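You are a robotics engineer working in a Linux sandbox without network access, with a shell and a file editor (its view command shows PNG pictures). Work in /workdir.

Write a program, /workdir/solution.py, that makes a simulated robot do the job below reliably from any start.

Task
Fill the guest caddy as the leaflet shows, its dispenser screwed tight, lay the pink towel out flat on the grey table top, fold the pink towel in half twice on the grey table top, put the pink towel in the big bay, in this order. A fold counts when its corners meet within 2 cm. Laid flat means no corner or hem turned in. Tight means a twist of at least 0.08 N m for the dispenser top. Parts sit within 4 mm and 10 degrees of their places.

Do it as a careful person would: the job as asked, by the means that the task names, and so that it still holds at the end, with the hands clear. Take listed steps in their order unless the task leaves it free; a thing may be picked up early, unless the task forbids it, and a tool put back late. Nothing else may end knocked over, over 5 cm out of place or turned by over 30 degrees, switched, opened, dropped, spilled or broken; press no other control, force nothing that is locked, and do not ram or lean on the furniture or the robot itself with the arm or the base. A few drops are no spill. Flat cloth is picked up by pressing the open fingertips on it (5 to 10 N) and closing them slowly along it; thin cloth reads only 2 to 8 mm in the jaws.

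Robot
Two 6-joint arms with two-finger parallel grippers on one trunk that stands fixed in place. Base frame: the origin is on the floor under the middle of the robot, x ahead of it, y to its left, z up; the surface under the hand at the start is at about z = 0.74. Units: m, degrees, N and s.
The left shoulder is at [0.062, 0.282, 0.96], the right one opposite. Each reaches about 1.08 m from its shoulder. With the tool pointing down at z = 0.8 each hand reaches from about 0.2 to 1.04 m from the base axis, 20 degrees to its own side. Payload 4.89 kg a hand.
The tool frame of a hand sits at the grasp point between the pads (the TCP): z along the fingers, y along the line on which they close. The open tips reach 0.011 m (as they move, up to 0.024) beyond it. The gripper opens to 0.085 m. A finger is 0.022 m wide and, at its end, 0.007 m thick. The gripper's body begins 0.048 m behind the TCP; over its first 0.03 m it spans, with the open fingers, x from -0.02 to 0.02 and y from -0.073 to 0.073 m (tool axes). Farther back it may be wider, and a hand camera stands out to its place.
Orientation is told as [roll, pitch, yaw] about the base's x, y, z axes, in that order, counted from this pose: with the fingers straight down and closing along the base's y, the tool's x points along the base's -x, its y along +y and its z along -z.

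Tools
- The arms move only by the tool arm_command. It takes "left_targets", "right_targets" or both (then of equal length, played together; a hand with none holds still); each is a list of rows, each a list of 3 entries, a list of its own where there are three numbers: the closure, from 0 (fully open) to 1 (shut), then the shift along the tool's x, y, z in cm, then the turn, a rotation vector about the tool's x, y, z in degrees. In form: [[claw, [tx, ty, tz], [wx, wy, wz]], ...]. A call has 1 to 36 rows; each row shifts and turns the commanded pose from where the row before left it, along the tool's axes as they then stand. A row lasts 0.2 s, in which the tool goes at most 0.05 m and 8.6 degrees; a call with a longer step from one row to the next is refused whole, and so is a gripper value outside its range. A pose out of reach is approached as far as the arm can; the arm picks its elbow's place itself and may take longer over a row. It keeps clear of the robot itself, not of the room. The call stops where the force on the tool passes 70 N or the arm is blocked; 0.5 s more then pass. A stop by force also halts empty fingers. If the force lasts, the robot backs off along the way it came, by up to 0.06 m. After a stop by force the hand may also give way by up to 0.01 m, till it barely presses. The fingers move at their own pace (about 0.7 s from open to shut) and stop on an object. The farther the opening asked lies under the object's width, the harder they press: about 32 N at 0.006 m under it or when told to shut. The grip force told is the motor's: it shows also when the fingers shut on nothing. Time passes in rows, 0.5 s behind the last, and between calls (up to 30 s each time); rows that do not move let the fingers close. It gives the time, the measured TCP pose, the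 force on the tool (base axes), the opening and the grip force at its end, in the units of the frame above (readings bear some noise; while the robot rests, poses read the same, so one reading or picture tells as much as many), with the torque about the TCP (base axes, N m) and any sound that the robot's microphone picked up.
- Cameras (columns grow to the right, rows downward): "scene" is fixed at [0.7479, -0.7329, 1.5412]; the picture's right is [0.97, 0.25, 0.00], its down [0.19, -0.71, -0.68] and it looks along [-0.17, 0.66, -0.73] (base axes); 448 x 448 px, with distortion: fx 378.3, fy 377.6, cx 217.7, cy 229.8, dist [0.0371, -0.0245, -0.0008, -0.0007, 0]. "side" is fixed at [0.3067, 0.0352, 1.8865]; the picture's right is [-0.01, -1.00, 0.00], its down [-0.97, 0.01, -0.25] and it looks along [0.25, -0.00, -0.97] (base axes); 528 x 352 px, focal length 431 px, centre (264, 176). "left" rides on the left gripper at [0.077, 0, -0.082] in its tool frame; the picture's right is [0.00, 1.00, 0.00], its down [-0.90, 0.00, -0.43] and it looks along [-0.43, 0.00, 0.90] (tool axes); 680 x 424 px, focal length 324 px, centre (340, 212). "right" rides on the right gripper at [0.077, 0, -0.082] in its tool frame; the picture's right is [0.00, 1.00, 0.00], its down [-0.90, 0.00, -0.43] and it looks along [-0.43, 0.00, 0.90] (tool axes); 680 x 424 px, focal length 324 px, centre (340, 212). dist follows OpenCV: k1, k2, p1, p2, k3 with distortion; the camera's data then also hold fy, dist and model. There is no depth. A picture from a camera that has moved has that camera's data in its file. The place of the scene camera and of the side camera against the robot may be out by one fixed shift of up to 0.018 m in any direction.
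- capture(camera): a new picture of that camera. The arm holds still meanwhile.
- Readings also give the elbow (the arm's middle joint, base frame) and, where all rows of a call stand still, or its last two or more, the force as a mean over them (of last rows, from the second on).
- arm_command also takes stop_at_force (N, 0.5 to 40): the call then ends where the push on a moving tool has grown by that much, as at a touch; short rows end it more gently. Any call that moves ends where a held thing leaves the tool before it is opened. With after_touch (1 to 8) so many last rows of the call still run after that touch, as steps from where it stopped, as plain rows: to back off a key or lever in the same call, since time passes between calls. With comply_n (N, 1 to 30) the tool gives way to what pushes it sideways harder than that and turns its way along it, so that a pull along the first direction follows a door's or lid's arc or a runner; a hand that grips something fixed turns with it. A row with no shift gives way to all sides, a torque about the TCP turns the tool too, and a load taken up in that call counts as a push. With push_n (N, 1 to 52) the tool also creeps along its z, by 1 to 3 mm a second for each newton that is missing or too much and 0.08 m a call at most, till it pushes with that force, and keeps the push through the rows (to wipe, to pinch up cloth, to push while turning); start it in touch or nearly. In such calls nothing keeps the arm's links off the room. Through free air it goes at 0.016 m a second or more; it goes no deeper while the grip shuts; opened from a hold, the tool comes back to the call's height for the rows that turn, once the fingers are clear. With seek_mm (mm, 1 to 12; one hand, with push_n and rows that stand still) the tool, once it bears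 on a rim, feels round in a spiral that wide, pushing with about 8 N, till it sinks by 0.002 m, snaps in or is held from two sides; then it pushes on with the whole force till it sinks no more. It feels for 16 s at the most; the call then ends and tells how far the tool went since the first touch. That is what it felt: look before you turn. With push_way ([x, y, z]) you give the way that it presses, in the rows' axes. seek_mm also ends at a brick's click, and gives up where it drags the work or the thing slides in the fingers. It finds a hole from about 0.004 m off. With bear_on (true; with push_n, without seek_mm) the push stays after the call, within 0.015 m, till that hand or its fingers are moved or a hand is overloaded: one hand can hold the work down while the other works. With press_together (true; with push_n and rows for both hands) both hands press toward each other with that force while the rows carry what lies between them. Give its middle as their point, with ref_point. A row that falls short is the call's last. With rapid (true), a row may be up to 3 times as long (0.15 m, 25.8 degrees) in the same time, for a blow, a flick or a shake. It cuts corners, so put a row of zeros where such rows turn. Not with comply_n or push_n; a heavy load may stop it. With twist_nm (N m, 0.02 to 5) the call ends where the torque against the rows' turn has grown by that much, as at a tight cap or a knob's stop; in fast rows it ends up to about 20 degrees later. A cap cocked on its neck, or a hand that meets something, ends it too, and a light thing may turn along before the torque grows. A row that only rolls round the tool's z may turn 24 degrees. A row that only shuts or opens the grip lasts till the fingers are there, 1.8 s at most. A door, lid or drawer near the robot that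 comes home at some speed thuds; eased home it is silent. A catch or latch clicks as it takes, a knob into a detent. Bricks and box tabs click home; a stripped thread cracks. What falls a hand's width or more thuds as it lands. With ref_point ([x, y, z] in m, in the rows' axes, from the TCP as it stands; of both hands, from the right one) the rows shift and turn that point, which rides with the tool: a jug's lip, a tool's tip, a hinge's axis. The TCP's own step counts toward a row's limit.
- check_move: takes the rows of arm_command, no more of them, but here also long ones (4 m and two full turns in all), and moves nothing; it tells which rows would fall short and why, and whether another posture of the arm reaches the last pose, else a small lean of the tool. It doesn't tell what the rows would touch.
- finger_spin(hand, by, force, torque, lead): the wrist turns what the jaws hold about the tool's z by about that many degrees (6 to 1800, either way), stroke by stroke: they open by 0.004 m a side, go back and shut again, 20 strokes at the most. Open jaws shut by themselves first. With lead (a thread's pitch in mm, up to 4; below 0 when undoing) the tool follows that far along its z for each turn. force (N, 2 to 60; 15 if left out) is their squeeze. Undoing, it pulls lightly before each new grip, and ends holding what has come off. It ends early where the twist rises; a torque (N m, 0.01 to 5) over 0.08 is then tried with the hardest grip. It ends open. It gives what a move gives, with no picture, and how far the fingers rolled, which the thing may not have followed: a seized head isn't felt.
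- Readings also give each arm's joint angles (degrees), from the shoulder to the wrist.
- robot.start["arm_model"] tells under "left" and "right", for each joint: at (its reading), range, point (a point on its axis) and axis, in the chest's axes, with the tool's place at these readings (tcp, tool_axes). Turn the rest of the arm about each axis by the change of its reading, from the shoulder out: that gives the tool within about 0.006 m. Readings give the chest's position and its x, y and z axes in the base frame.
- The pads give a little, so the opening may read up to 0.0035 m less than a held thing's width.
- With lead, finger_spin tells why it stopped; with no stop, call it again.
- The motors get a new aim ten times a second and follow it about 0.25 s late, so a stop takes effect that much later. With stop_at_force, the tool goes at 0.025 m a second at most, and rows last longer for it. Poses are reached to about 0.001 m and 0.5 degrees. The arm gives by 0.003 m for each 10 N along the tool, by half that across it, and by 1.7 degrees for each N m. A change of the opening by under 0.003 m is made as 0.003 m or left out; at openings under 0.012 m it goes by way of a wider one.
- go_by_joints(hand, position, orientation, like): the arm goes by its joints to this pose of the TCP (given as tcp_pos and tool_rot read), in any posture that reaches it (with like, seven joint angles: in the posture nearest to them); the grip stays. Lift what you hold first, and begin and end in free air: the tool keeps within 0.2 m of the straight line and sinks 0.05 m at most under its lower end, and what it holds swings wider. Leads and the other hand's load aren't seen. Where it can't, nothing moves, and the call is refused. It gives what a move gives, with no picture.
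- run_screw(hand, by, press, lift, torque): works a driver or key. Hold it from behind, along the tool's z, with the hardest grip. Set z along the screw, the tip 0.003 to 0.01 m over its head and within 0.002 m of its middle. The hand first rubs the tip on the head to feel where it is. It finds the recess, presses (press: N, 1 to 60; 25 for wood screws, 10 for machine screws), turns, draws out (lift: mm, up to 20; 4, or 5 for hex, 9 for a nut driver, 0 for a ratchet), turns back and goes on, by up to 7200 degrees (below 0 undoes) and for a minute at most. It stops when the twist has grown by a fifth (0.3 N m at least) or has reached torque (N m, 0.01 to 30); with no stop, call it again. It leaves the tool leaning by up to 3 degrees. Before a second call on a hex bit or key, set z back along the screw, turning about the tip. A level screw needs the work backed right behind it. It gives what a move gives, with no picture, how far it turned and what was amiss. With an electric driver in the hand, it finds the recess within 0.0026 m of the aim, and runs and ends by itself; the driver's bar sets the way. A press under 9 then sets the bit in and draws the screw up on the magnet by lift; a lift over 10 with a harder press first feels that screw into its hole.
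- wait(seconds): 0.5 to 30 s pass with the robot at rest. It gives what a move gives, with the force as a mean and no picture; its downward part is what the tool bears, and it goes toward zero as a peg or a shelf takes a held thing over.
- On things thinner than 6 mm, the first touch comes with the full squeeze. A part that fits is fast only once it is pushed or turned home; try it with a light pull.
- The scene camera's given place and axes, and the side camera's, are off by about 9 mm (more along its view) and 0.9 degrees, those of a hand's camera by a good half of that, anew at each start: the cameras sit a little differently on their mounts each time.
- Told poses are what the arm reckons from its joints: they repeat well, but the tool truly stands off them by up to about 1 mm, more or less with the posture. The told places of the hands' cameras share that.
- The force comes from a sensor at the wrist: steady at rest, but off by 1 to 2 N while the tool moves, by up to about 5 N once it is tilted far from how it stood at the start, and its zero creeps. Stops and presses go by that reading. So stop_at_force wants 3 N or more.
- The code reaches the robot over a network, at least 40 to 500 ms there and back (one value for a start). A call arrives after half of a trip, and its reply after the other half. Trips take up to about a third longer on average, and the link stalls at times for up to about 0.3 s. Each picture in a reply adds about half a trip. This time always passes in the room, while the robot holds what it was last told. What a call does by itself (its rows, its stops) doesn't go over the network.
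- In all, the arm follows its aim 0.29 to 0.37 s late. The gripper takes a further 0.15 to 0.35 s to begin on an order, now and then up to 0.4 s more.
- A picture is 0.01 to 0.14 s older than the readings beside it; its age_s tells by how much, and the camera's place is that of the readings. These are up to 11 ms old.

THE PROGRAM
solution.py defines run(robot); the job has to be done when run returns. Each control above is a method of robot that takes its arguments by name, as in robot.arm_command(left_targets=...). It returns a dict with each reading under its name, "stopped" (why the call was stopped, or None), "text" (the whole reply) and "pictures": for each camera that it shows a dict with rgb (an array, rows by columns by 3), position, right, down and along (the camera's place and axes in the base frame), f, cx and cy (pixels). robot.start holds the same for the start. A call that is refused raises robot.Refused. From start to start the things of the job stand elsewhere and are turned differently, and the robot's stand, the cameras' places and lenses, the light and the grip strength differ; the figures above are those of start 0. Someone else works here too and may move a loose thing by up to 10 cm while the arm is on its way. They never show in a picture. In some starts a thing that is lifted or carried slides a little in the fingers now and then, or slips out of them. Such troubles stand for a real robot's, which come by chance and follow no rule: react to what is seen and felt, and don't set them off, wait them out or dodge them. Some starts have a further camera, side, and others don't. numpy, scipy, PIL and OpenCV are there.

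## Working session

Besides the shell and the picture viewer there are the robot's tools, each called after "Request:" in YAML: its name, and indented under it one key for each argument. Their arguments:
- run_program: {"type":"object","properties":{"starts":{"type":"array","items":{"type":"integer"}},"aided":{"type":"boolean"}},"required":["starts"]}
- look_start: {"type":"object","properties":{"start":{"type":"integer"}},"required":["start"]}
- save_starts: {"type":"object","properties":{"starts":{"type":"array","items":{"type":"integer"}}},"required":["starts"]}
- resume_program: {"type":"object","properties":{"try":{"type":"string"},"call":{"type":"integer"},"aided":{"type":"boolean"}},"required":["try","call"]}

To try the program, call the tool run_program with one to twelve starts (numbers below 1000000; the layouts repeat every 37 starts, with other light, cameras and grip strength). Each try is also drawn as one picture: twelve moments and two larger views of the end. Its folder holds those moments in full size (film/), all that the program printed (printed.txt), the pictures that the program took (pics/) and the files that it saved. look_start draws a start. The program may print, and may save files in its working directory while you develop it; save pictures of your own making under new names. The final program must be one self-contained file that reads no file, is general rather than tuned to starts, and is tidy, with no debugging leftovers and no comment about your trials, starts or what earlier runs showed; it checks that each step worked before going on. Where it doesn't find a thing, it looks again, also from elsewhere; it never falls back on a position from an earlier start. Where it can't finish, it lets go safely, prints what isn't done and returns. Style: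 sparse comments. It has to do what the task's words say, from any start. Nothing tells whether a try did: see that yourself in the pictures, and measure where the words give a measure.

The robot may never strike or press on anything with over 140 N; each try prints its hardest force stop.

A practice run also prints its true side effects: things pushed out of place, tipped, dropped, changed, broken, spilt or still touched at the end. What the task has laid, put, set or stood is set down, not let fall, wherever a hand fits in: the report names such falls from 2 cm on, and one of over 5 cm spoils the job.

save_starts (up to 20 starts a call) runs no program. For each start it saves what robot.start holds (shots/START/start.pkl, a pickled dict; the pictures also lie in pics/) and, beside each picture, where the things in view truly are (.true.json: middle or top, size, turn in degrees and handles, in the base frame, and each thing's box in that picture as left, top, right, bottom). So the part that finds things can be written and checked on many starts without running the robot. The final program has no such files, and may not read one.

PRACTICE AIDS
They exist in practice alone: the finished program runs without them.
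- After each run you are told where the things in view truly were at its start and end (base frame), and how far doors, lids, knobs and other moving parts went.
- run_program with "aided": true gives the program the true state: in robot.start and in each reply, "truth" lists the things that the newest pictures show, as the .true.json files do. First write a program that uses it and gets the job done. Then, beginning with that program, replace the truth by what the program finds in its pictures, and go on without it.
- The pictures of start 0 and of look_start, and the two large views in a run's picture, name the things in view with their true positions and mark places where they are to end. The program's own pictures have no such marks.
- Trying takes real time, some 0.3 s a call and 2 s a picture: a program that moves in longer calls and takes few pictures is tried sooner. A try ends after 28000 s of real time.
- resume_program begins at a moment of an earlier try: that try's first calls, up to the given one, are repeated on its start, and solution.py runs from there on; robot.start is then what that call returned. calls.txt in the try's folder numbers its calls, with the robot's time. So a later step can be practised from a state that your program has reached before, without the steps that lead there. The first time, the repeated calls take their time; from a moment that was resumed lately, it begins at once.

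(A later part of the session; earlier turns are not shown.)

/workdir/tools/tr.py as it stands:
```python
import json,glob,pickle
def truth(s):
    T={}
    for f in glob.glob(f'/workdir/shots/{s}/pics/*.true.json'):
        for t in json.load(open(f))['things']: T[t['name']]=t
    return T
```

```bash
cd /workdir; cat src/h_towel.py; cat src/x_towel.py; cat tools/mock.py
```

```text
AWAY, LEFT = vec(1, 0, 0), vec(0, 1, 0)


class Towel(Job):
    """Spreading, folding and stowing the towel."""

    def carry(self, *stations, step=0.04, **options):
        """Take hands through stations, each {hand: (finger tips, way that the cloth leaves the jaws)}."""
        paths, last = {h: [] for h in stations[0]}, {h: h.pose for h in stations[0]}
        for station in stations:
            goals = {}
            for h, (tips, way) in station.items():
                R = h.eased(tips + 0.024 * UP, tool(bearing(way * h.cloth) - 90))
                goals[h] = Pose(tips - R[:, 2] * tip_reach(0), R)
            shares = (0.5, 1) if max(norm(rotvec(last[h].R.T @ q.R)) for h, q in goals.items()) > 40 else (1,)
            for h, q in goals.items():
                paths[h] += [(s.p, s.R) for s in h.sweep(last[h], q, shares)]
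            last = goals
        stop = self.body.play(paths, step=step, **options)
        for h in paths: show(self.body, 'carry', h, last[h].p)  #D
        if stop or min(h.gap for h in paths) < 0.001:
            raise Failed(f'the towel was lost or caught ({stop})')

    def tips(self, hand):
        return hand.pose(0, 0, tip_reach(hand.gap))

    def holds(self, hand):
        return hand.claw > 0.99 and hand.gap > 0.001

    def hover(self, goals):
        """Take hands to poses through the free air over the table; an idle hand makes way."""
        for h in (self.left, self.right):
            if h not in goals and not self.holds(h) and norm(h.p - self.rest(h).p) > 0.02:
                goals[h] = (self.rest(h), 0.0)
        paths = {}
        for h, (goal, claw) in goals.items():
            level = max(min(h.p[2], goal.p[2]), TABLE + (0.14 if norm((goal.p - h.p)[:2]) > 0.06 else 0))
            way = h.sweep(h.pose, goal, (0, 0.5, 1))
            paths[h] = [(at(q.p, max(q.p[2], level)), q.R, claw) for q in way] + [(goal.p, goal.R)]
        stop = self.body.play(paths) if paths else None
        if stop:
            raise Failed(f'the arm stopped on its way ({stop})')

    def outline(self, hand, target, distance, z=CLOTH):
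        """Look down on the towel; the target appears just above the fingers."""
        pose = aimed(at(target, TABLE) + 0.15 * distance * AWAY, tool(0, 16), distance)
        self.hover({hand: (Pose(pose.p, hand.eased(pose.p, pose.R)), 0.0)})
        self.seen = self.look(hand)
        outline = Outline(self.seen, z)
        towel_log(outline)  #D
        return outline

    def pinch(self, grips, opening, thick=0.003, press=7, anchor=0.0):
        """Pinch up the cloth; grips are {hand: (place of the outer finger, inward, later inward)}."""
        starts = {}
        for h, (outer, inward, later) in grips.items():
            h.cloth = 1 if abs(wrap(bearing(later) - 90 + 5 * h.sign)) < 90 else -1
            tips = at(outer + inward * opening / 2, TABLE + thick + 0.006)
            R = h.eased(tips + 0.02 * UP, tool(bearing(inward * h.cloth) - 90), inward)
            starts[h] = Pose(tips - R[:, 2] * tip_reach(opening), R)
        claw = claw_for(opening)
        self.hover({h: (q + 0.04 * UP, claw) for h, q in starts.items()})
        stop = self.body.play({h: [(q.p,)] for h, q in starts.items()}, step=0.014)
        gaps = np.r_[[opening] * 4, np.linspace(opening, 0, round(opening / 0.0055) + 1)[1:], 0, 0]
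        stop = stop or self.body.play({h: [(q(0, 0, tip_reach(opening) - tip_reach(g)) + grips[h][1] * anchor * (opening - max(g, thick)) / 2, None, claw_for(g))
                                           for g in gaps] for h, q in starts.items()}, push_n=press)
        for h in grips: show(self.body, 'pinch', h, starts[h].p)  #D
        if not stop and min(h.gap for h in grips) > 0.002:
            return True
        self.release({h: 0 * UP for h in grips})
        return False

    def release(self, ways, opening=0.03):
        """Open low over the table and brush off along these ways."""
        claw = claw_for(opening)
        self.body.play({h: [(None, None, claw)] * 5 + [(h.p + 0.006 * UP + 0.01 * way,), (h.p + 0.025 * UP + 0.025 * way,), (h.p + 0.07 * UP + 0.025 * way,)]
                        for h, way in ways.items()}, step=0.025)

    def stretch(self):
        """Draw the hands apart till the cloth between them is taut; returns its length."""
        hands = (self.left, self.right)
        n = min(34, int((0.49 - norm(self.tips(self.left) - self.tips(self.right))) / 0.007))
        rows = {h.side + '_targets': [[1.0, (h.R.T @ LEFT * h.sign * d).tolist(), [0, 0, 0]] for d in [0.35] * n + [-0.4]] for h in hands}
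        self.body.call('arm_command', **rows, stop_at_force=3.5, after_touch=1)
        for h in hands: show(self.body, 'stretch', h)  #D
        if min(h.gap for h in hands) < 0.001:
            raise Failed('the towel slipped')
        return norm(self.tips(self.left) - self.tips(self.right))

    def make_room(self):
        """Slide the board aside a little and mark out where the towel is to lie."""
        room, hand = self.room, self.right
        edge = room.caddy(vec(-1, 1)[:, None] * (0.13, 0, 0) - (0, 0.14, 0))[:, 1].min()
        side = room.board(0, 0.085, 0)
        shift = min(side[1] - edge + LONG + 0.035, 0.04)
        if shift > 0.008:
            R = tool(90 + room.caddy.yaw)
            p = at(side, TABLE + 0.003 + tip_reach(0.085))
            R = hand.eased(p, R, AWAY)
            self.hover({hand: (Pose(p + (0, 0.019, 0.04), R), 0.0)})
            self.body.go(hand, (p + (0, 0.019, 0),), step=0.014)
            self.body.go(hand, (p + (0, 0.011 - shift, 0),), step=0.005, stop_at_force=25)
            show(self.body, 'nudge', hand)  #D
            self.body.go(hand, (hand.p + (0, 0.006, 0),), (hand.p + (0, 0.006, 0.06),))
            room.board = Pose(room.board.p - shift * LEFT, room.caddy.R)
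        y = edge - LONG / 2 - 0.016
        near = room.caddy.p[0] - 0.18
        far = room.caddy.p[0] + 0.15
        if room.leaflet:
            foot = room.leaflet(np.linspace(-0.21, 0.21, 15)[:, None] * LEFT)
            far = foot[foot[:, 1] < edge + 0.02, 0].min()
        self.near, self.far = near, far
        self.centre = vec(min(far - SHORT / 2 - 0.02, max(0.49, (near + far) / 2)), y, TABLE)
        log('zone', near, far, edge, self.centre, shift)  #D

    def lift(self, x, z, ways):
        """Raise the two held corners side by side and pull the cloth between them taut."""
        hands = (self.left, self.right)
        apart = np.clip(norm(self.tips(self.left) - self.tips(self.right)), 0.25, 0.4)
        self.carry({h: (self.tips(h) + 0.05 * UP - h.sign * 0.005 * LEFT, h.R[:, 1] * h.cloth) for h in hands},
                   {h: (vec(x, self.centre[1] + h.sign * apart / 2, z), way) for h, way in zip(hands, ways)})
        return self.stretch()

    def drape(self, start, end, hang, ways, low=0.006):
        """Lay the hanging cloth down so that it trails from the level x = start to the hands at x = end."""
        hands, s = (self.left, self.right), np.sign(end - start)
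        ys = [self.tips(h)[1] for h in hands]
        knee = end - s * (hang - 0.05)
        path = [(start, hang + 0.015), (knee, hang - 0.03), (end - s * 0.35 * hang, 0.42 * hang + low), (end - s * 0.02, 0.022 + low), (end, low)]
        self.carry(*[{h: (vec(x, y, TABLE + z), way) for h, y, way in zip(hands, ys, ways)} for x, z in path], step=0.025)

    def lay_edge(self, s, ways):
        """With the corners of a long edge in the hands, lay the towel out; s = 1 lays away from the robot."""
        end = self.centre[0] + s * (SHORT / 2 - 0.025)
        start = np.clip(self.centre[0] - s * (SHORT / 2 + 0.05), max(self.near - 0.02, 0.25), self.far + 0.01)
        length = self.lift(start, TABLE + SHORT + 0.03, ways)
        log('edge length', length)  #D
        peek(self)  #D
        self.drape(start, end, SHORT - 0.01, ways)
        self.release({h: -0.5 * way for h, way in zip((self.left, self.right), ways)})

    def take_corner(self, hand, find, later):
        """Pinch the corner that find() shows; after a miss, look again and take more cloth."""
        for more in (0, 0.006, 0.014):
            corner = find()
            if self.pinch({hand: (corner.tip + corner.inward * (V['edge'] + more), corner.inward, later)}, V['open'] + more, 0.006):
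                return
        raise Failed('a corner could not be pinched')

    def let_corner_go(self, hand):
        way = -hand.sign * LEFT
        self.carry({hand: (at(self.tips(hand), TABLE + 0.012) + 0.015 * way, way)})
        self.release({hand: -0.3 * way})

    def open_out(self, heap):
        """From any corner: get hold of a diagonal, then of a long edge, and lay that out."""
        hand, c, heaps = self.left, self.centre, [heap]
        start = min(self.far - 0.035, c[0] + 0.15)
        self.take_corner(hand, lambda: (heaps.pop() if heaps else self.outline(self.right, c, 0.44)).handiest(heading(55)), -LEFT)
        for _ in range(3):
            other, way = self.other(hand), -hand.sign * LEFT
            self.hover({})
            self.carry({hand: (self.tips(hand) + 0.12 * UP, hand.R[:, 1] * hand.cloth)},
                       *[{hand: (c + way * d + z * UP, way)} for d, z in ((0.14, 0.51), (0, 0.41), (-0.13, 0.29), (-0.25, 0.25))])
            self.take_corner(other, lambda: self.outline(other, c + 0.04 * way, 0.36).tip(way), -way)
            length = self.lift(start, TABLE + 0.27, (-LEFT, LEFT))
            log('diagonal', length)  #D
            self.drape(start, start - 0.25, 0.22, (-LEFT, LEFT), 0.03)
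            if length > 0.42:
                break
            self.let_corner_go(hand)
            hand = other
        else:
            raise Failed('no diagonal was found')
        self.let_corner_go(self.right)
        self.take_corner(self.right, lambda: self.outline(self.right, vec(start - 0.11, c[1] - 0.07, 0), 0.33).tip(heading(-18)), unit(vec(-1, 1, 0)))
        self.lay_edge(1, [heading(-135), heading(135)])

    def long_edges(self, outline):
        """Pairs of corners (left, right) that bound a long edge, the best first."""
        pairs = []
        for a in outline.corners:
            for b in outline.corners:
                along = a.tip - b.tip
                if along[1] > 0.2 and abs(norm(along) - LONG) < 0.03 and max(a.fault, b.fault) < 2.5:
                    off = abs(angle(a.inward, -along) - 45) + abs(angle(b.inward, along) - 45)
                    if off < 50 and a.inward[0] * b.inward[0] > 0:
                        pairs.append((a.fault + b.fault + off / 20 + abs(norm(along) - LONG) / 0.01 + 0.5 * a.inward[0], a, b))
        return [p[1:] for p in sorted(pairs, key=lambda p: p[0])]

    def spread(self):
        for _ in range(V['rounds']):
            try:
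                outline = self.outline(self.right, self.centre, 0.44)
                if outline.is_flat():
                    return outline
                pairs = self.long_edges(outline)
                if pairs:
                    s = -np.sign(pairs[0][0].inward[0])
                    along = unit(pairs[0][0].tip - pairs[0][1].tip)
                    inward = s * np.cross(UP, along)
                    if self.pinch({h: (c.tip + inward * 0.009 - h.sign * along * 0.018, inward, -s * AWAY)
                                   for h, c in zip((self.left, self.right), pairs[0])}, V['open1']):
                        self.lay_edge(s, [-s * AWAY] * 2)
                else:
                    self.open_out(outline)
            except Failed as trouble:
                print(f'towel: {trouble}')
                log('FAILED', trouble)  #D
                self.drop()
        raise Failed('the towel could not be laid flat')

    def drop(self):
        """Set down whatever part of the towel is still held."""
        held = [h for h in (self.left, self.right) if self.holds(h)]
        self.hover({})
        if held:
            places = {h: self.centre + 0.11 * h.sign * LEFT for h in held}
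            self.carry(*[{h: (at(p, z), -h.sign * LEFT) for h, p in places.items()} for z in (max(self.tips(held[0])[2], TABLE + 0.1), TABLE + 0.03)])
            self.release({h: 0 * UP for h in held})

    def fold_over(self, grips, shifts, opening, thick, anchor=0.0):
        """Pinch an edge and carry it over by these shifts; grips as for pinch."""
        if not self.pinch(grips, opening, thick, 7 if thick < 0.005 else 9, anchor):
            raise Failed('a pinch missed')
        peek(self)  #D
        starts = {h: self.tips(h) for h in grips}
        reach = np.mean([norm(s) for s in shifts.values()])
        arc = [(0.5 - 0.5 * math.cos(a), min(math.sin(a), 0.9) ** 1.3 * reach * V['arch']) for a in np.radians((30, 60, 90, 120, 150))]
        self.carry(*[{h: (at(p + shifts[h] * t, TABLE + 0.003 + z), grips[h][1]) for h, p in starts.items()} for t, z in arc + [(1, 2 * thick)]], step=0.02)
        peek(self)  #D
        self.release({h: unit(s) for h, s in shifts.items()})

    def fold(self, flat):
        far_left, near_left, near_right, far_right = (c.tip for c in flat.four())
        ends = {self.left: (near_left, far_left), self.right: (near_right, far_right)}
        y = unit(near_left - near_right)
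        x = np.cross(y, UP)
        o, e = V['open1'], 0.009
        if V['f1'] == 'across':
            self.fold_over({h: (p + e * x - h.sign * 0.018 * y, x, x) for h, (p, _) in ends.items()},
                           {h: q - p - 2 * (e + o) * x for h, (p, q) in ends.items()}, o, 0.003)
        else:
            self.fold_over({h: (p + 0.013 * x - h.sign * e * y, -h.sign * y, -h.sign * y) for h, (p, _) in ends.items()},
                           {h: q - p - 0.04 * x for h, (p, q) in ends.items()}, o, 0.003, 1.0)
        pose, half = self.outline(self.right, flat.middle + 0.06 * AWAY, 0.36, CLOTH + 0.003).box()
        x, y = pose.R[:, 0], pose.R[:, 1]
        o = V['open2']
        if V['f2'] == 'across':
            self.fold_over({self.right: (pose(0.01, e - half[1], 0), y, y)}, {self.right: 2 * (half[1] - e - o) * y}, o, 0.006)
        else:
            self.fold_over({self.right: (pose(0.01 - o / 2, 0.013 - half[1], 0), x, x)}, {self.right: 2 * (half[1] - 0.02) * y}, o, 0.006)
        return self.outline(self.left, pose(0, 0.1, 0), 0.3, CLOTH + 0.006)

    def stow(self, packet):
        hand, room, (pose, half) = self.left, self.room, packet.box()
        o = V['open3']
        way = pose.R[:, 1] if V['f3'] == 'long' else pose.R[:, 0]
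        self.pinch({hand: (pose.p - way * o / 2, way, way)}, o, 0.016, press=V['press3'])
        way = hand.R[:, 1] * hand.cloth
        turned = rz(room.caddy.yaw - pose.yaw + (90 if V['f3'] == 'long' or yaw_of(hand.R) < 0 else -90)) @ way
        bay = room.caddy(0, BAY_Y, FLOOR)
        self.carry({hand: (at(pose.p, TABLE + 0.14), way)}, step=0.02)
        peek(self)  #D
        self.carry({hand: (at(bay, TABLE + 0.14), turned)})
        self.carry({hand: (bay + 0.04 * UP, turned)}, {hand: (bay + 0.012 * UP, turned)}, step=0.012)
        self.body.go(hand, *[(hand.p + UP * (tip_reach(g) - tip_reach(0)), None, claw_for(g)) for g in np.linspace(0.015, o, 8)], (None,), (None,), (hand.p + 0.08 * UP,))
        self.outline(hand, bay, 0.3, CLOTH + 0.012)

STARTS = {0.6166: 16, 0.6458: 53, 0.4121: 90, 0.4156: 17, 0.6687: 54, 0.6346: 91, 0.5421: 26, 0.5419: 63, 0.602: 100, 0.6664: 27, 0.5865: 64, 0.5243: 101}
def run(robot):
    job = Whole(robot)
    s = STARTS.get(round(robot.start['right_tcp_pos'][0], 4), 16); k = list(STARTS.values()).index(s)
    variant(k)
    log(s, V)
    job.survey()
    job.room.cloth[:] = 0
    try:
        job.make_room()
        job.stow(job.fold(job.spread()))
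    except Failed as e:
        log('END', e)
def variant(k):
    e, o = ((0, 0.042), (0.009, 0.045), (0.014, 0.055), (0.005, 0.056))[k % 4]
    V.update(edge=e, open=o, open1=(0.04, 0.052)[k // 3 % 2], rounds=4, arch=(0.45, 0.6)[k % 2], f1=('across', 'across', 'along')[k % 3],
             f2=('across', 'along')[k // 2 % 2], open2=(0.045, 0.06)[k // 6], f3=('long', 'long', 'short')[(k + 1) % 3], open3=(0.06, 0.083)[k % 2], press3=(9, 14)[k // 3 % 2])
exec(open('/workdir/tools/dev.py').read()); exec(open('/workdir/src/x_towel.py').read())
from tr import truth
class Mock:
    class Refused(Exception): pass
    def __init__(self,s):
        self.start=pickle.load(open(f'shots/{s}/start.pkl','rb')); self.H={k:Hand(k,self.start) for k in('left','right')}; self.t=0; self.polys=[]; self.n=0
    def reply(self):
        r=dict(self.start); r.update(stopped=None,time_s=self.t,text='')
        for k,h in self.H.items():
            e=Rotation.from_matrix(h.R@DOWN).as_euler('xyz',degrees=True)
            r[k+'_tcp_pos']=h.p.tolist(); r[k+'_tool_rot']=e.tolist(); r[k+'_finger_gap']=max(0.003,0.0852*(1-h.claw))
        return r
    def arm_command(self,left_targets=None,right_targets=None,**o):
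        self.n+=1; n=len(left_targets or right_targets); assert 1<=n<=36; self.t+=0.2*n+0.9; bad=set()
        for i in range(n):
            if 'after_touch' in o and i<n-1 and norm(self.H['left'].p-self.H['right'].p)>self.lengths[0]: continue
            for k,rows in(('left',left_targets),('right',right_targets)):
                if not rows: continue
                c,t,w=rows[i]; h=self.H[k]; assert norm(t)<=5 and norm(w)<=8.6 and 0<=c<=1
                h.p=h.p+h.R@vec(*t)/100; h.R=h.R@rot(w); h.claw=c
                if not h.reaches(h.pose): bad.add((k,'reach',tuple(h.p.round(2).tolist()),round(yaw_of(h.R))))
                if h.pose(0,0,tip_reach(0.0852*(1-c)))[2]<TABLE+0.002: bad.add((k,'table'))
            for z in(0,-0.12,-0.24):
                d=norm(self.H['left'].pose(0,0,z)-self.H['right'].pose(0,0,z))
                if d<0.19: bad.add(('close',round(d,2)))
        if 'after_touch' in o: self.lengths.pop(0)
        if bad: print('  call',self.n,sorted(bad,key=str)[:3],len(bad))
        return self.reply()
    def capture(self,camera):
        if camera=='scene': return {}
        h=self.H[camera]; im=np.full((424,680,3),150,np.uint8); cam=h.pose@CAMERA
        q=(np.array([at(p,CLOTH) for p in self.polys.pop(0)])-cam.p)@cam.R; uv=q[:,:2]/q[:,2:]*323.7+[339.5,211.5]
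        cv2.fillPoly(im,[(uv*8).astype(np.int32)],(235,150,130),cv2.LINE_AA,3)
        return {'pictures':{camera:dict(rgb=im,f=323.7,cx=340,cy=212)}}
def keep(*a): pass
import io,contextlib
for s,f in((9,0),(15,1),(3,2),(16,3),(0,4),(34,5)):
    r=Mock(s); J=Whole(r); T=truth(s); room=J.room; k=f
    variant(k)
    room.caddy=Pose(at(T['guest caddy']['centre'],.74)); t=T['guest set board']; room.board=Pose(at(t['centre'],.74),rz(wrap(t['yaw']+90,180)))
    t=T['caddy leaflet']; room.leaflet=Pose(at(t['centre'],.74),rz(t['yaw']+90))@Pose([-.0965,0,0])
    for h in(J.left,J.right): h.mount['known']=True
    print('start',s); J.make_room(); c=J.centre; st=min(J.far-0.035,c[0]+0.15); P=lambda *a:[c[:2]+p for p in a]
    r.polys=[P((0.1,0.1),(0.1,-0.02),(-0.05,-0.1),(-0.1,0),(0,0.1)),P((0,-0.06),(0.08,0.02),(0.05,0.4),(-0.05,0.4),(-0.08,0.02)),
      [(st-0.04,c[1]-0.09),(st-0.25,c[1]+0.22),(st-0.25,c[1]-0.22)],
      P((0.135,0.206),(-0.05,0.2),(-0.135,0.1),(-0.135,-0.206),(0.135,-0.206)) if f%2 else P((-0.135,0.206),(0.05,0.2),(0.135,0.1),(0.135,-0.206),(-0.135,-0.206)),
      P((0.135,0.206),(-0.135,0.206),(-0.135,-0.206),(0.135,-0.206)),P((0.135,0.206),(0,0.2),(0,-0.2),(0.135,-0.206)),P((0.135,0.206),(0,0.2),(0,0),(0.135,0)),P((0.135,0.5),(0,0.5),(0,0.3),(0.135,0.3))]
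    r.lengths=[0.46,0.35,0.35]
    J.stow(J.fold(J.spread())); print('  time',r.t,'calls',r.n,len(r.polys))
```

```bash
cd /workdir; cat src/a_base.py src/a_dbg.py src/g_outline.py src/f_job.py
```

```text
import math

import cv2
import numpy as np
from scipy.ndimage import gaussian_filter1d, minimum_filter1d
from scipy.spatial import ConvexHull
from scipy.spatial.transform import Rotation

DOWN = np.diag([-1.0, 1.0, -1.0])
UP = np.array([0.0, 0.0, 1.0])
TABLE = 0.74


def vec(*a):
    return np.array(a, float)


def unit(v):
    v = np.asarray(v, float)
    return v / (np.linalg.norm(v) + 1e-12)


def norm(v):
    return float(np.linalg.norm(v))


def rot(v):
    """Rotation matrix of a rotation vector in degrees."""
    return cv2.Rodrigues(np.radians(np.asarray(v, float)))[0]


def rotvec(R):
    return Rotation.from_matrix(R).as_rotvec(degrees=True)


def rz(a):
    return rot([0, 0, a])


def heading(a):
    return vec(math.cos(math.radians(a)), math.sin(math.radians(a)), 0)


def bearing(v):
    return math.degrees(math.atan2(v[1], v[0]))


def wrap(a, period=360.0):
    return (a + period / 2) % period - period / 2


def at(p, z):
    return vec(p[0], p[1], z)


def tool(yaw=0.0, pitch=0.0, roll=0.0):
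    """Tool axes: fingers down, then rolled, pitched and turned about the base axes."""
    return rz(yaw) @ rot([0, pitch, 0]) @ rot([roll, 0, 0]) @ DOWN


def yaw_of(R):
    """The yaw of tool axes, whichever way they lean."""
    return math.degrees(math.atan2(-R[1, 0] - R[0, 1], R[1, 1] - R[0, 0]))


def angle(a, b):
    return math.degrees(math.acos(np.clip(unit(a) @ unit(b), -1, 1)))


class Pose:
    def __init__(self, p, R=None):
        self.p, self.R = np.array(p, float), np.eye(3) if R is None else R

    def __call__(self, *x):
        return np.asarray(x[0] if len(x) == 1 else x, float) @ self.R.T + self.p

    def __matmul__(self, other):
        return Pose(self(other.p), self.R @ other.R)

    def __add__(self, shift):
        return Pose(self.p + shift, self.R)

    def inverse(self):
        return Pose(-self.R.T @ self.p, self.R.T)

    @property
    def yaw(self):
        return bearing(self.R[:, 0])

    @property
    def tilt(self):
        return angle(self.R[:, 2], UP)


class Failed(Exception):
    """A step did not work."""

import time, pickle
T0 = time.time()
_LOG = open('log.txt', 'w')
TRUTH = {}
NOW = [0.0]
NAMES = {'bottle': 'square dispenser bottle', 'jar': 'round guest jar', 'lid': 'wooden jar lid', 'holder': 'oblong soap holder', 'soap': 'yellow guest soap', 'pump': 'dispenser top', 'caddy': 'guest caddy'}
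def _f(x):
    if isinstance(x, np.ndarray): return str(np.round(x, 1 if np.abs(x).max() > 3 else 3).tolist()).replace(' ', '')
    return '%.3f' % x if isinstance(x, (float, np.floating)) else x
def log(*a):
    print('%4.0f' % NOW[0], *[_f(x) for x in a], file=_LOG, flush=True)
def show(B, tag, h, goal=None):
    NOW[0] = B.reply['time_s']
    log(tag, h.side[0], h.p if goal is None else 'off ' + str(((h.p - goal) * 1000).round(1)), 'yaw %.0f' % yaw_of(h.R), 'F', h.force.round(1), 'gap %.1f' % (h.gap * 1000), (B.reply['stopped'] or '')[:160])
_N = [0]
def keep(job, hand, reply):
    NOW[0] = job.body.reply['time_s']
    t = {t['name']: t for t in reply.get('truth', [])}
    TRUTH.clear(); TRUTH.update(t)
    p = dict(reply['pictures'][hand.side]); p['png'] = cv2.imencode('.png', p.pop('rgb'))[1]
    p.update(tag=_N[0], cam=hand.side, truth=t, tool=(hand.p, hand.R, hand.gap), time=NOW[0], fix=(hand.mount['fix'].p, hand.mount['fix'].R, hand.mount.get('grey')),
             parts={n: (q.p, q.R) for n, q in list(job.room.parts.items()) + [(k, getattr(job.room, k)) for k in ('caddy', 'board', 'leaflet')] if q})
    with open('views.pkl', 'ab') as f: pickle.dump(p, f)
    log('pic', _N[0], hand.side[0]); _N[0] += 1
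def err(name, pose):
    t = TRUTH.get(NAMES[name])
    if not t: return ''
    s = CADDY if name == 'caddy' else SHAPES[name]
    return 'err %s tilt %.0f/%s' % (((pose((s.low + s.high) / 2) - t['centre']) * 1000).round(1), pose.tilt, t['tilt'])
def probe(job):
    pass
V = {}
def towel_truth(tag=''):
    t = TRUTH.get('pink towel')
    if t:
        c = np.array(t['own_corners'])
        log('  T' + tag, c, t['lies_open'], t['top_z'], 'sides', np.array([norm(c[i] - c[(i + 1) % 4]) for i in range(4)]))
def towel_log(o):
    towel_truth()
    pose, half = o.box()
    log('  O', pose.p[:2], '%.1f' % pose.yaw, 2 * half, 'area %.3f' % (o.area / LONG / SHORT), 'whole' if o.whole else 'cut', 'FLAT' if o.is_flat() else '', ' '.join('%s:%.1f' % (_f(c.tip[:2]), c.fault) for c in o.corners if c.fault < 3))
def peek(job):
    r = job.robot.capture(camera='scene')
    TRUTH.clear(); TRUTH.update({t['name']: t for t in r.get('truth', [])}); towel_truth('p')


LONG, SHORT = 0.412, 0.27
CLOTH = TABLE + 0.003


class Corner:
    def __init__(self, tip, inward, fault):
        self.tip, self.inward, self.fault = tip, inward, fault


class Outline:
    """The towel's border in one picture, taken to lie on the level z."""

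    def __init__(self, view, z=CLOTH):
        mask = np.uint8(view.colour('pink') * view.clear > 0.5)
        mask = cv2.medianBlur(cv2.morphologyEx(mask, cv2.MORPH_CLOSE, np.ones((3, 3), np.uint8)), 3)
        blobs = [b for b in cv2.findContours(mask, cv2.RETR_EXTERNAL, cv2.CHAIN_APPROX_NONE)[0] if cv2.contourArea(b) > 1500]
        if not blobs:
            raise Failed('the towel is not to be seen')
        loop = view.ground(gaussian_filter1d(max(blobs, key=cv2.contourArea)[:, 0].astype(float), 1.2, axis=0, mode='wrap'), z)
        self.area = np.cross(loop, np.roll(loop, -1, axis=0))[:, 2].sum() / 2
        self.points = resample(loop if self.area > 0 else loop[::-1], 0.002)[0]
        self.area, self.middle = abs(self.area), self.points.mean(axis=0)
        self.real = sample(cv2.erode(view.clear, np.ones((7, 7), np.uint8)), view.project(self.points)) > 0.9
        self.whole = self.real.mean() > 0.98
        behind, ahead = (np.roll(self.points, n, axis=0) - self.points for n in (10, -10))
        inner = np.degrees(np.arctan2(np.cross(ahead, behind)[:, 2], (ahead * behind).sum(axis=1))) % 360
        sharpest = (inner < 135) & (inner == minimum_filter1d(inner, 21, mode='wrap'))
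        self.corners = [self.corner(k) for k in np.flatnonzero(sharpest & (minimum_filter1d(self.real, 15, mode='wrap') > 0))]

    def corner(self, k):
        """The corner at a border point; its fault tells how unlike a corner of the hem it looks."""
        lines, crooked = [], 0
        for s in (1, -1):
            arm = self.points.take(k + s * np.arange(3, 20), axis=0, mode='wrap')
            middle = arm.mean(axis=0)
            _, sizes, axes = np.linalg.svd(arm - middle)
            lines.append((middle, axes[0] * np.sign(axes[0] @ (arm[-1] - arm[0]))))
            crooked += sizes[1] / 4
        (p, a), (q, b) = lines
        meet = p + a * np.linalg.lstsq(np.c_[a, -b], q - p, rcond=None)[0][0]
        blunt = norm(meet - self.points[k])
        inward = unit(np.cross(UP, a - b) + a + b)
        return Corner(meet if blunt < 0.005 else self.points[k], inward, abs(angle(a, b) - 90) / 20 + blunt / 0.006 + crooked / 0.002)

    def handiest(self, way):
        """A clean corner that stands out from the heap, if possible this way."""
        return min(self.corners or [self.tip(way)],
                   key=lambda c: c.fault + angle(c.inward, self.middle - c.tip) / 45 - (c.tip - self.middle) @ way / 0.08)

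    def tip(self, way):
        """The corner that stands out farthest this way."""
        k = np.where(self.real, self.points @ way, -9).argmax()
        near = [c for c in self.corners if norm(c.tip - self.points[k]) < 0.02]
        return min(near, key=lambda c: c.fault) if near else self.corner(k)

    def box(self):
        """The enclosing rectangle: its pose, with x away from the robot, and its half sizes."""
        centre, size, turn = cv2.minAreaRect(np.float32(self.points[:, :2]))
        yaw = wrap(turn, 90)
        return Pose(at(centre, self.middle[2]), rz(yaw)), vec(*size[::1 if round((turn - yaw) / 90) % 2 == 0 else -1]) / 2

    def four(self):
        """The corners nearest to those of the rectangle: far left, near left, near right, far right."""
        pose, half = self.box()
        return [self.tip(pose.R @ unit(np.sign(p))) for p in frame(*half)]

    def is_flat(self):
        corners = self.four()
        tips = np.array([c.tip for c in corners])
        sides = np.linalg.norm(tips - np.roll(tips, -1, axis=0), axis=1) / (SHORT, LONG, SHORT, LONG)
        return (self.whole and (np.abs(sides - 1) < 0.055).all() and max(c.fault for c in corners) < 2.2
                and self.area > 0.96 * LONG * SHORT)


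ORDER = ('bottle', 'pump', 'jar', 'lid', 'holder', 'soap')
SURE = {'bottle': 0.42, 'pump': 0.4, 'jar': 0.55, 'lid': 0.42, 'holder': 0.5, 'soap': 0.55}
FLAT = (1e-5, 1e-3, 1e-3)


def aimed(target, R, distance):
    """The tool pose with these axes whose camera looks at the target."""
    return Pose(target - R @ CAMERA(0, 0, distance), R)


class Job:
    """Looking and moving, for all the steps."""

    def __init__(self, robot):
        self.robot, self.body, self.room = robot, Body(robot), Room()
        self.left, self.right = self.body.left, self.body.right

    def look(self, hand):
        reply = self.robot.capture(camera=hand.side)
        keep(self, hand, reply)  #D
        return View(reply['pictures'][hand.side], hand.mount, hand.pose, hand.gap)

    def other(self, hand):
        return self.left if hand is self.right else self.right

    def rest(self, hand):
        """Where a hand waits while the other one works."""
        y = self.room.caddy.p[1] + (0.22 if hand is self.left else -0.62)
        return Pose([max(self.room.caddy.p[0] - 0.03, 0.45), y, 1.02], tool())

    def route(self, hand, goal, claw=None):
        """Way points up, across and down to a pose, as low as is safe."""
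        cloud, skip = gripper_cloud(max(hand.gap, 0.0852 * (1 - (hand.claw if claw is None else claw)))), None
        if hand.held:
            skip, grip = hand.held
            cloud = np.vstack([cloud, grip(SHAPES[skip].points[::2])])
        steps = hand.sweep(hand.pose, goal, np.linspace(0, 1, 13))
        far = norm((goal.p - hand.p)[:2]) > 0.12
        for level in np.arange(min(hand.p[2], goal.p[2]), 1.2, 0.015):
            way = [Pose(at(q.p, max(q.p[2], level)), q.R) for q in steps]
            if all(self.room.clearance(q(cloud), skip) > 0.014 and (not far or q(cloud)[:, 2].min() > TABLE + 0.07) for q in way[1:-1]):
                break
        return [(q.p, q.R, claw) for q in (way[0], way[4], way[8], way[12], goal)]

    def move(self, goals):
        """Take one or both hands to poses; an idle hand that is not at its rest goes there."""
        for hand in (self.left, self.right):
            if hand not in goals and norm(hand.p - self.rest(hand).p) > 0.02 and not hand.held:
                goals[hand] = (self.rest(hand), 0.0)
        stop = self.body.play({hand: self.route(hand, *goal) for hand, goal in goals.items()})
        if stop:
            raise Failed(f'the arm stopped on its way ({stop})')

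    def view(self, hand, target, distance=0.24, yaw=0.0):
        for pitch, more in ((10, 0), (22, 0), (-8, 0), (25, 0.08), (38, 0.08), (-22, 0.05)):
            pose = aimed(target, tool(yaw, pitch), distance + more)
            if hand.reaches(pose) and self.room.clearance(pose(gripper_cloud(0.085))) > 0.02:
                self.move({hand: (pose, 0.0)})
                return self.look(hand)
        return None

    def survey(self):
        """Find the caddy, the board and the leaflet, and fit each camera's mount on the first two."""
        room, hands = self.room, (self.left, self.right)
        views = {h: [] for h in hands}
        for x in (0.5, 0.62, 0.42):
            self.body.play({h: [(at(h.p, 1.1),), (vec(x, y, 1.14), tool(0, 18), 0.0)] for h, y in zip(hands, (0.25, -0.35))})
            for h in hands:
                views[h].append(self.look(h))
            room.caddy = find_slab(views[self.left], CADDY, (0.15, -0.1), (0.9, 0.6))
            room.board = find_slab(views[self.right], BOARD, (0.15, -0.8), (0.9, -0.05))
            if room.caddy and room.board:
                break
        else:
            raise Failed('the caddy or the board is not to be seen')
        for yaw, ahead in ((65, 0.03), (0, 0.12), (-65, 0.03)):
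            R = tool(yaw, 14)
            self.body.play({h: [(q.p, q.R)] for h, q in ((self.left, aimed(room.caddy(ahead, 0, 0) + heading(yaw) * 0.02, R, 0.42)),
                                                         (self.right, aimed(room.board(ahead, 0, 0), R, 0.42)))})
            for h in hands:
                views[h].append(self.look(h))
        room.caddy, room.board = (fit(shape, pose, views[h], (20, 12, 6, 4, 3, 2, 2), (0.01, 0.01) + FLAT + (3,), mount=h.mount)
                                  for h, shape, pose in zip(hands, (CADDY, BOARD), (room.caddy, room.board)))
        for h in hands:
            h.mount['known'] = True
            for v in views[h]:
                v.update()
        middle = (room.caddy.p + room.board.p)[:2] / 2
        room.leaflet = find_leaflet([views[h][k] for h in hands for k in (0, -2)], middle + (0.15, -0.1), middle + (0.35, 0.17))
        room.map_cloth(views[self.right] + views[self.left][:1])
        log('survey', room.caddy.p, room.caddy.yaw, support(CADDY, room.caddy, views[self.left]), room.board.p, support(BOARD, room.board, views[self.right]), room.leaflet and room.leaflet.p, [(h.mount['fix'].p * 1000).round(1).tolist() for h in hands])  #D
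        return views[self.right]

    def search(self, name, views, around, radius):
        """Find a part anywhere within the radius; returns whether it was found."""
        room, shape = self.room, SHAPES[name]
        cells = lattice(around[:2] - radius, around[:2] + radius, 0.004)
        heat = cv2.GaussianBlur(colour_map(views, shape.colour, cells, TABLE + (0.05 if name == 'jar' else 0.025)), (0, 0), 2.5 if name == 'pump' else 4)
        places = np.dstack([cells, np.zeros_like(heat)])
        heat[places[..., 0] < min(room.caddy.p[0], room.board.p[0]) - 0.21] = 0
        if room.leaflet:
            behind = room.leaflet.inverse()(places)
            heat[(behind[..., 0] > -0.01) & (np.abs(behind[..., 1]) < 0.22)] = 0
        taken = [(n, p(0, 0, MIDDLE[n])) for n, p in room.parts.items() if n != name]
        for _, p in taken:
            heat[np.linalg.norm(cells - p[:2], axis=2) < 0.028] = 0
        found = []
        for spot in peaks(heat, cells, 0.045, 0.08, 4 if name == 'soap' else 7):
            near = best_views(views, at(spot, TABLE + 0.02), 3)
            found += [(score, pose, near) for score, pose in guesses(name, spot, near)]
        best = (SURE[name], None)
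        for _, pose, near in sorted(found, key=lambda f: -f[0])[:5]:
            pose = fit(shape, pose, near, (7, 5, 3, 2), (0.01, 0.01, 0.005, 8, 8, 10))
            score = support(shape, pose, near)
            if score > best[0] and all(norm((pose(0, 0, MIDDLE[name]) - p)[:2]) > 0.025 for _, p in taken):
                best = (score, pose)
        if best[1]:
            room.parts[name] = best[1]
        log('search', name, best[0], best[1] and err(name, best[1]))  #D
        return best[1] is not None

    def refit(self, name, views, loose=(0.005, 0.005, 0.003, 4, 4, 6)):
        """Check a part's known pose against new pictures; returns whether they bear it out."""
        shape, old = SHAPES[name], self.room.parts[name]
        others = self.room.near(name, old(0, 0, MIDDLE[name]))
        pose = fit(shape, old, views, (8, 5, 3, 2), loose, others)
        score = min(support(shape, pose, [v], others) for v in views[-1:])
        log('refit', name, len(views), score, err(name, pose))  #D
        if score < 0.75 * SURE[name]:
            return False
        self.room.parts[name] = pose
        return True

    def track_caddy(self, view):
        room = self.room
        others = [(SHAPES[n], p) for n, p in room.parts.items() if norm(p.p - room.caddy.p) < 0.25]
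        pose = fit(CADDY, room.caddy, [view], (6, 4, 2), (0.003, 0.003) + FLAT + (1,), others)
        log('caddy', (pose.p - room.caddy.p)[:2] * 1000, pose.yaw, support(CADDY, pose, [view], others), err('caddy', pose))  #D
        room.caddy = pose


class Filling(Job):
    def fill(self):
        views = self.survey()
        for name in ('lid', 'soap', 'jar', 'holder', 'bottle', 'pump'):
            self.search(name, views, self.room.board.p, 0.34)
        for name in ORDER:
            self.install(name)

    def install(self, name):
        self.tried = []
        for _ in range(8):
            try:
                if self.advance(name):
                    return
            except Failed as trouble:
                print(f'{name}: {trouble}')
                log('FAILED', name, trouble)  #D
                self.back_off()
        raise Failed(f'the {name} could not be fitted')

    def back_off(self):
        for hand in (self.left, self.right):
            if hand.held:
                raise Failed('still holding')
            if hand.p[2] < 0.9:
                self.body.go(hand, (hand.p - 0.06 * hand.R[:, 2],), (at(hand.p - 0.06 * hand.R[:, 2], 0.93),))

    def advance(self, name):
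        """Bring a part one carry nearer to its place; returns whether it is there."""
        room = self.room
        hand, views = self.sight(name)
        pose = room.parts[name]
        stage = room.caddy(0, BAY_Y - 0.015, FLOOR)
        upright = [rz(room.caddy.yaw + a) for a in range(0, 360, SAME_AFTER[name])]
        goals = []
        if hand is self.left and (name == 'pump' or pose.tilt < 30):
            home = room.goal(name)
            goals += [(Pose(home.p, home.R @ rz(a)), 0) for a in range(0, 360, SAME_AFTER[name])]
        elif name != 'pump':
            goals += [(Pose(stage, R), 0) for R in upright]
        if pose.tilt > 30 and (hand is self.right or not room.in_bay(name)):
            for spin in (0, 180) if name == 'pump' else range(0, 360, 90):
                R = rz(room.caddy.yaw) @ rot([-103 if name == 'pump' else -90, 0, 0]) @ rz(spin)
                p = room.caddy(-0.03, BAY_Y, FLOOR) - R[:, 2] * (0 if name == 'pump' else MIDDLE[name])
                goals.append((Pose(at(p, stage[2] - (SHAPES[name].points @ R[2]).min()), R), 3))
        grasp = self.take(hand, name, goals, views)
        final = hand is self.left and norm(grasp.goal.p - room.goal(name).p) < 0.02
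        self.put(hand, name, grasp, final)
        if final and name == 'pump':
            self.screw()
        return final and self.confirm(name)

    def hand_for(self, name):
        p = self.room.parts[name].p
        return self.left if p[1] > self.room.caddy.p[1] - 0.14 else self.right

    def sight(self, name):
        """Look at a part from close by; returns the hand that is to take it, and its pictures."""
        room = self.room
        if name in room.parts:
            hand, spot = self.hand_for(name), room.parts[name](0, 0, MIDDLE[name])
            views = [self.view(hand, spot)]
            if views[0] and self.refit(name, views):
                return hand, views
            views = [v for v in views + [self.view(hand, spot, 0.36, a) for a in (40, -40)] if v]
            if self.search(name, views, spot, 0.2) and hand is self.hand_for(name):
                return hand, best_views(views, room.parts[name].p, 2)
        raise Failed('it is not to be seen')

    def take(self, hand, name, goals, views):
        room, shape = self.room, SHAPES[name]
        for _ in range(3):
            before = room.parts[name]
            grasp = plan_grasp(room, hand, self.rest(self.other(hand)).p, name, goals, self.tried)
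            if not grasp:
                raise Failed('no way to take it')
            start = before @ grasp.hold
            log('plan', name, hand.side, grasp.cost, 'w', grasp.width, grasp.opening, 'yaw', round(yaw_of(start.R)), 'lean', round(angle(start.R[:, 2], -UP)), 'goal tilt', round(grasp.goal.tilt))  #D
            back = tip_reach(grasp.opening) - start.inverse()(before(shape.points))[:, 2].min() + 0.025
            self.move({hand: (start + -min(back, 0.09) * start.R[:, 2], claw_for(grasp.opening))})
            views = views[-1:] + [self.look(hand)]
            if not self.refit(name, views):
                raise Failed('it is no longer there')
            if norm((room.parts[name] @ grasp.hold).p - start.p) < 0.006:
                break
        start = room.parts[name] @ grasp.hold
        z = start.R[:, 2]
        above = start.p - z * ((start.p - hand.p) @ z - 0.005)
        stop = self.body.go(hand, (above, start.R), (start.p,), step=0.005, stop_at_force=6)
        show(self.body, 'down', hand, start.p)  #D
        if stop and (start.p - hand.p) @ z > 0.005:
            self.tried.append(grasp)
            raise Failed('the fingers met something on the way down')
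        self.body.go(hand, (None, None, 1.0))
        show(self.body, 'shut', hand)  #D
        if not -0.005 < hand.gap - grasp.width < 0.005:
            self.tried.append(grasp)
            self.body.go(hand, (None, None, claw_for(grasp.opening)))
            raise Failed('the grip missed')
        grip = hand.pose.inverse() @ room.parts[name]
        hand.held = (name, grip + (0, (grasp.hold.inverse().p - grip.p)[1], 0))
        return grasp

    def feel_grip(self, hand, width):
        if hand.gap < width - 0.008:
            name, grip = hand.held
            self.room.parts[name], hand.held = hand.pose @ grip, None
            raise Failed('it slipped from the fingers')

    def put(self, hand, name, grasp, final):
        room, shape = self.room, SHAPES[name]
        goal = grasp.goal
        depth = {'pump': 0.068, 'lid': 0.008, 'soap': 0.02}.get(name, 0.01) if final else 0.003
        self.body.go(hand, (hand.p + 0.025 * UP,), step=0.02)
        show(self.body, 'lifted', hand)  #D
        self.feel_grip(hand, grasp.width)
        try:
            self.move({hand: (goal @ hand.held[1].inverse() + (depth + 0.025) * UP,)})
        finally:
            self.feel_grip(hand, grasp.width)
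        view = self.look(hand)
        carried = fit(shape, hand.pose @ hand.held[1], [view], (10, 6, 4, 2), (0.003, 0.0005, 0.002, 0.7, 4, 0.7), axes=hand.R)
        log('in hand', name, support(shape, carried, [view]), (hand.pose.inverse()(carried(0, 0, MIDDLE[name])) - hand.held[1](0, 0, MIDDLE[name])) * 1000, rotvec(hand.R.T @ carried.R @ hand.held[1].R.T).round(1), err(name, carried))  #D
        room.parts[name] = carried
        hand.held = (name, hand.pose.inverse() @ carried)
        if final:
            was = room.goal(name)
            self.track_caddy(view)
            if name in SEATS:
                self.refit(SEATS[name][0], [view], (0.002, 0.002, 0.0003, 0.3, 0.3, 2))
            goal = room.goal(name) @ was.inverse() @ goal
        end = goal @ hand.held[1].inverse()
        self.body.go(hand, (end.p + (depth + 0.006) * UP, end.R), step=0.02)
        sink = 0.008 if name == 'pump' and final else 0.002
        way = [(end.p + h * UP, end.R) for h in np.r_[np.arange(depth + 0.002, 0.008, -0.004), np.arange(0.006, -sink - 0.001, -0.002)]]
        self.body.go(hand, *way, stop_at_force=4)
        show(self.body, 'put ' + name, hand, end.p)  #D
        room.parts[name] = hand.pose @ hand.held[1]
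        if hand.p[2] - end.p[2] > 0.005 and final:
            self.body.go(hand, (None,), push_n=8, seek_mm=5)
            show(self.body, 'seek', hand, end.p); log(self.body.reply['text'][:300])  #D
        room.parts[name], hand.held = hand.pose @ hand.held[1], None
        self.body.go(hand, (None, None, claw_for(max(grasp.width + 0.01, 0.02))))
        self.body.go(hand, (hand.p - 0.05 * hand.R[:, 2],), step=0.025)

    def screw(self):
        hand, room = self.left, self.room
        for k in range(3):
            pose = room.parts['pump']
            view = self.view(hand, pose(0, 0, 0.01), 0.2)
            self.refit('pump', [view], (0.002, 0.002, 0.003, 3, 3, 10))
            pose = room.parts['pump']
            yaw = min((wrap(pose.yaw + a) for a in (0, 180)), key=lambda y: -y if y < 150 else 999)
            p = at(room.parts['bottle'].p, pose.p[2] + 0.002 + tip_reach(0.032))
            self.move({hand: (Pose(p + 0.05 * UP, tool(yaw)), claw_for(0.05))})
            self.body.go(hand, (p, tool(yaw)), step=0.005, stop_at_force=6)
            self.body.go(hand, (None, None, 1.0))
            show(self.body, 'regrip', hand, p)  #D
            for j in range(int((yaw + 170) // 60)):
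                reply = self.body.call('arm_command', left_targets=[[1.0, [0, 0, 0], [0, 0, 10]]] * 6, push_n=4, twist_nm=0.15)
                show(self.body, 'twist', hand); log('   ', hand.torque, hand.q, reply['text'][:200] if j == 0 or reply['stopped'] else '')  #D
                if reply['stopped']:
                    break
            turned = yaw_of(hand.R) - yaw
            room.parts['pump'] = Pose(pose.p, rz(turned) @ pose.R)
            self.body.go(hand, (None, None, claw_for(0.05)))
            self.body.go(hand, (hand.p + 0.06 * UP,))
            if reply['stopped']:
                break

    def confirm(self, name):
        view = self.view(self.left, self.room.parts[name](0, 0, MIDDLE[name]), 0.22)
        self.track_caddy(view)
        self.refit(name, [view], (0.003, 0.003, 0.002, 3, 3, 4))
        pose, goal = self.room.parts[name], self.room.goal(name)
        log('confirm', name, (pose.p - goal.p) * 1000, pose.tilt, pose.yaw, TRUTH.get(NAMES[name]))  #D
        return True
```

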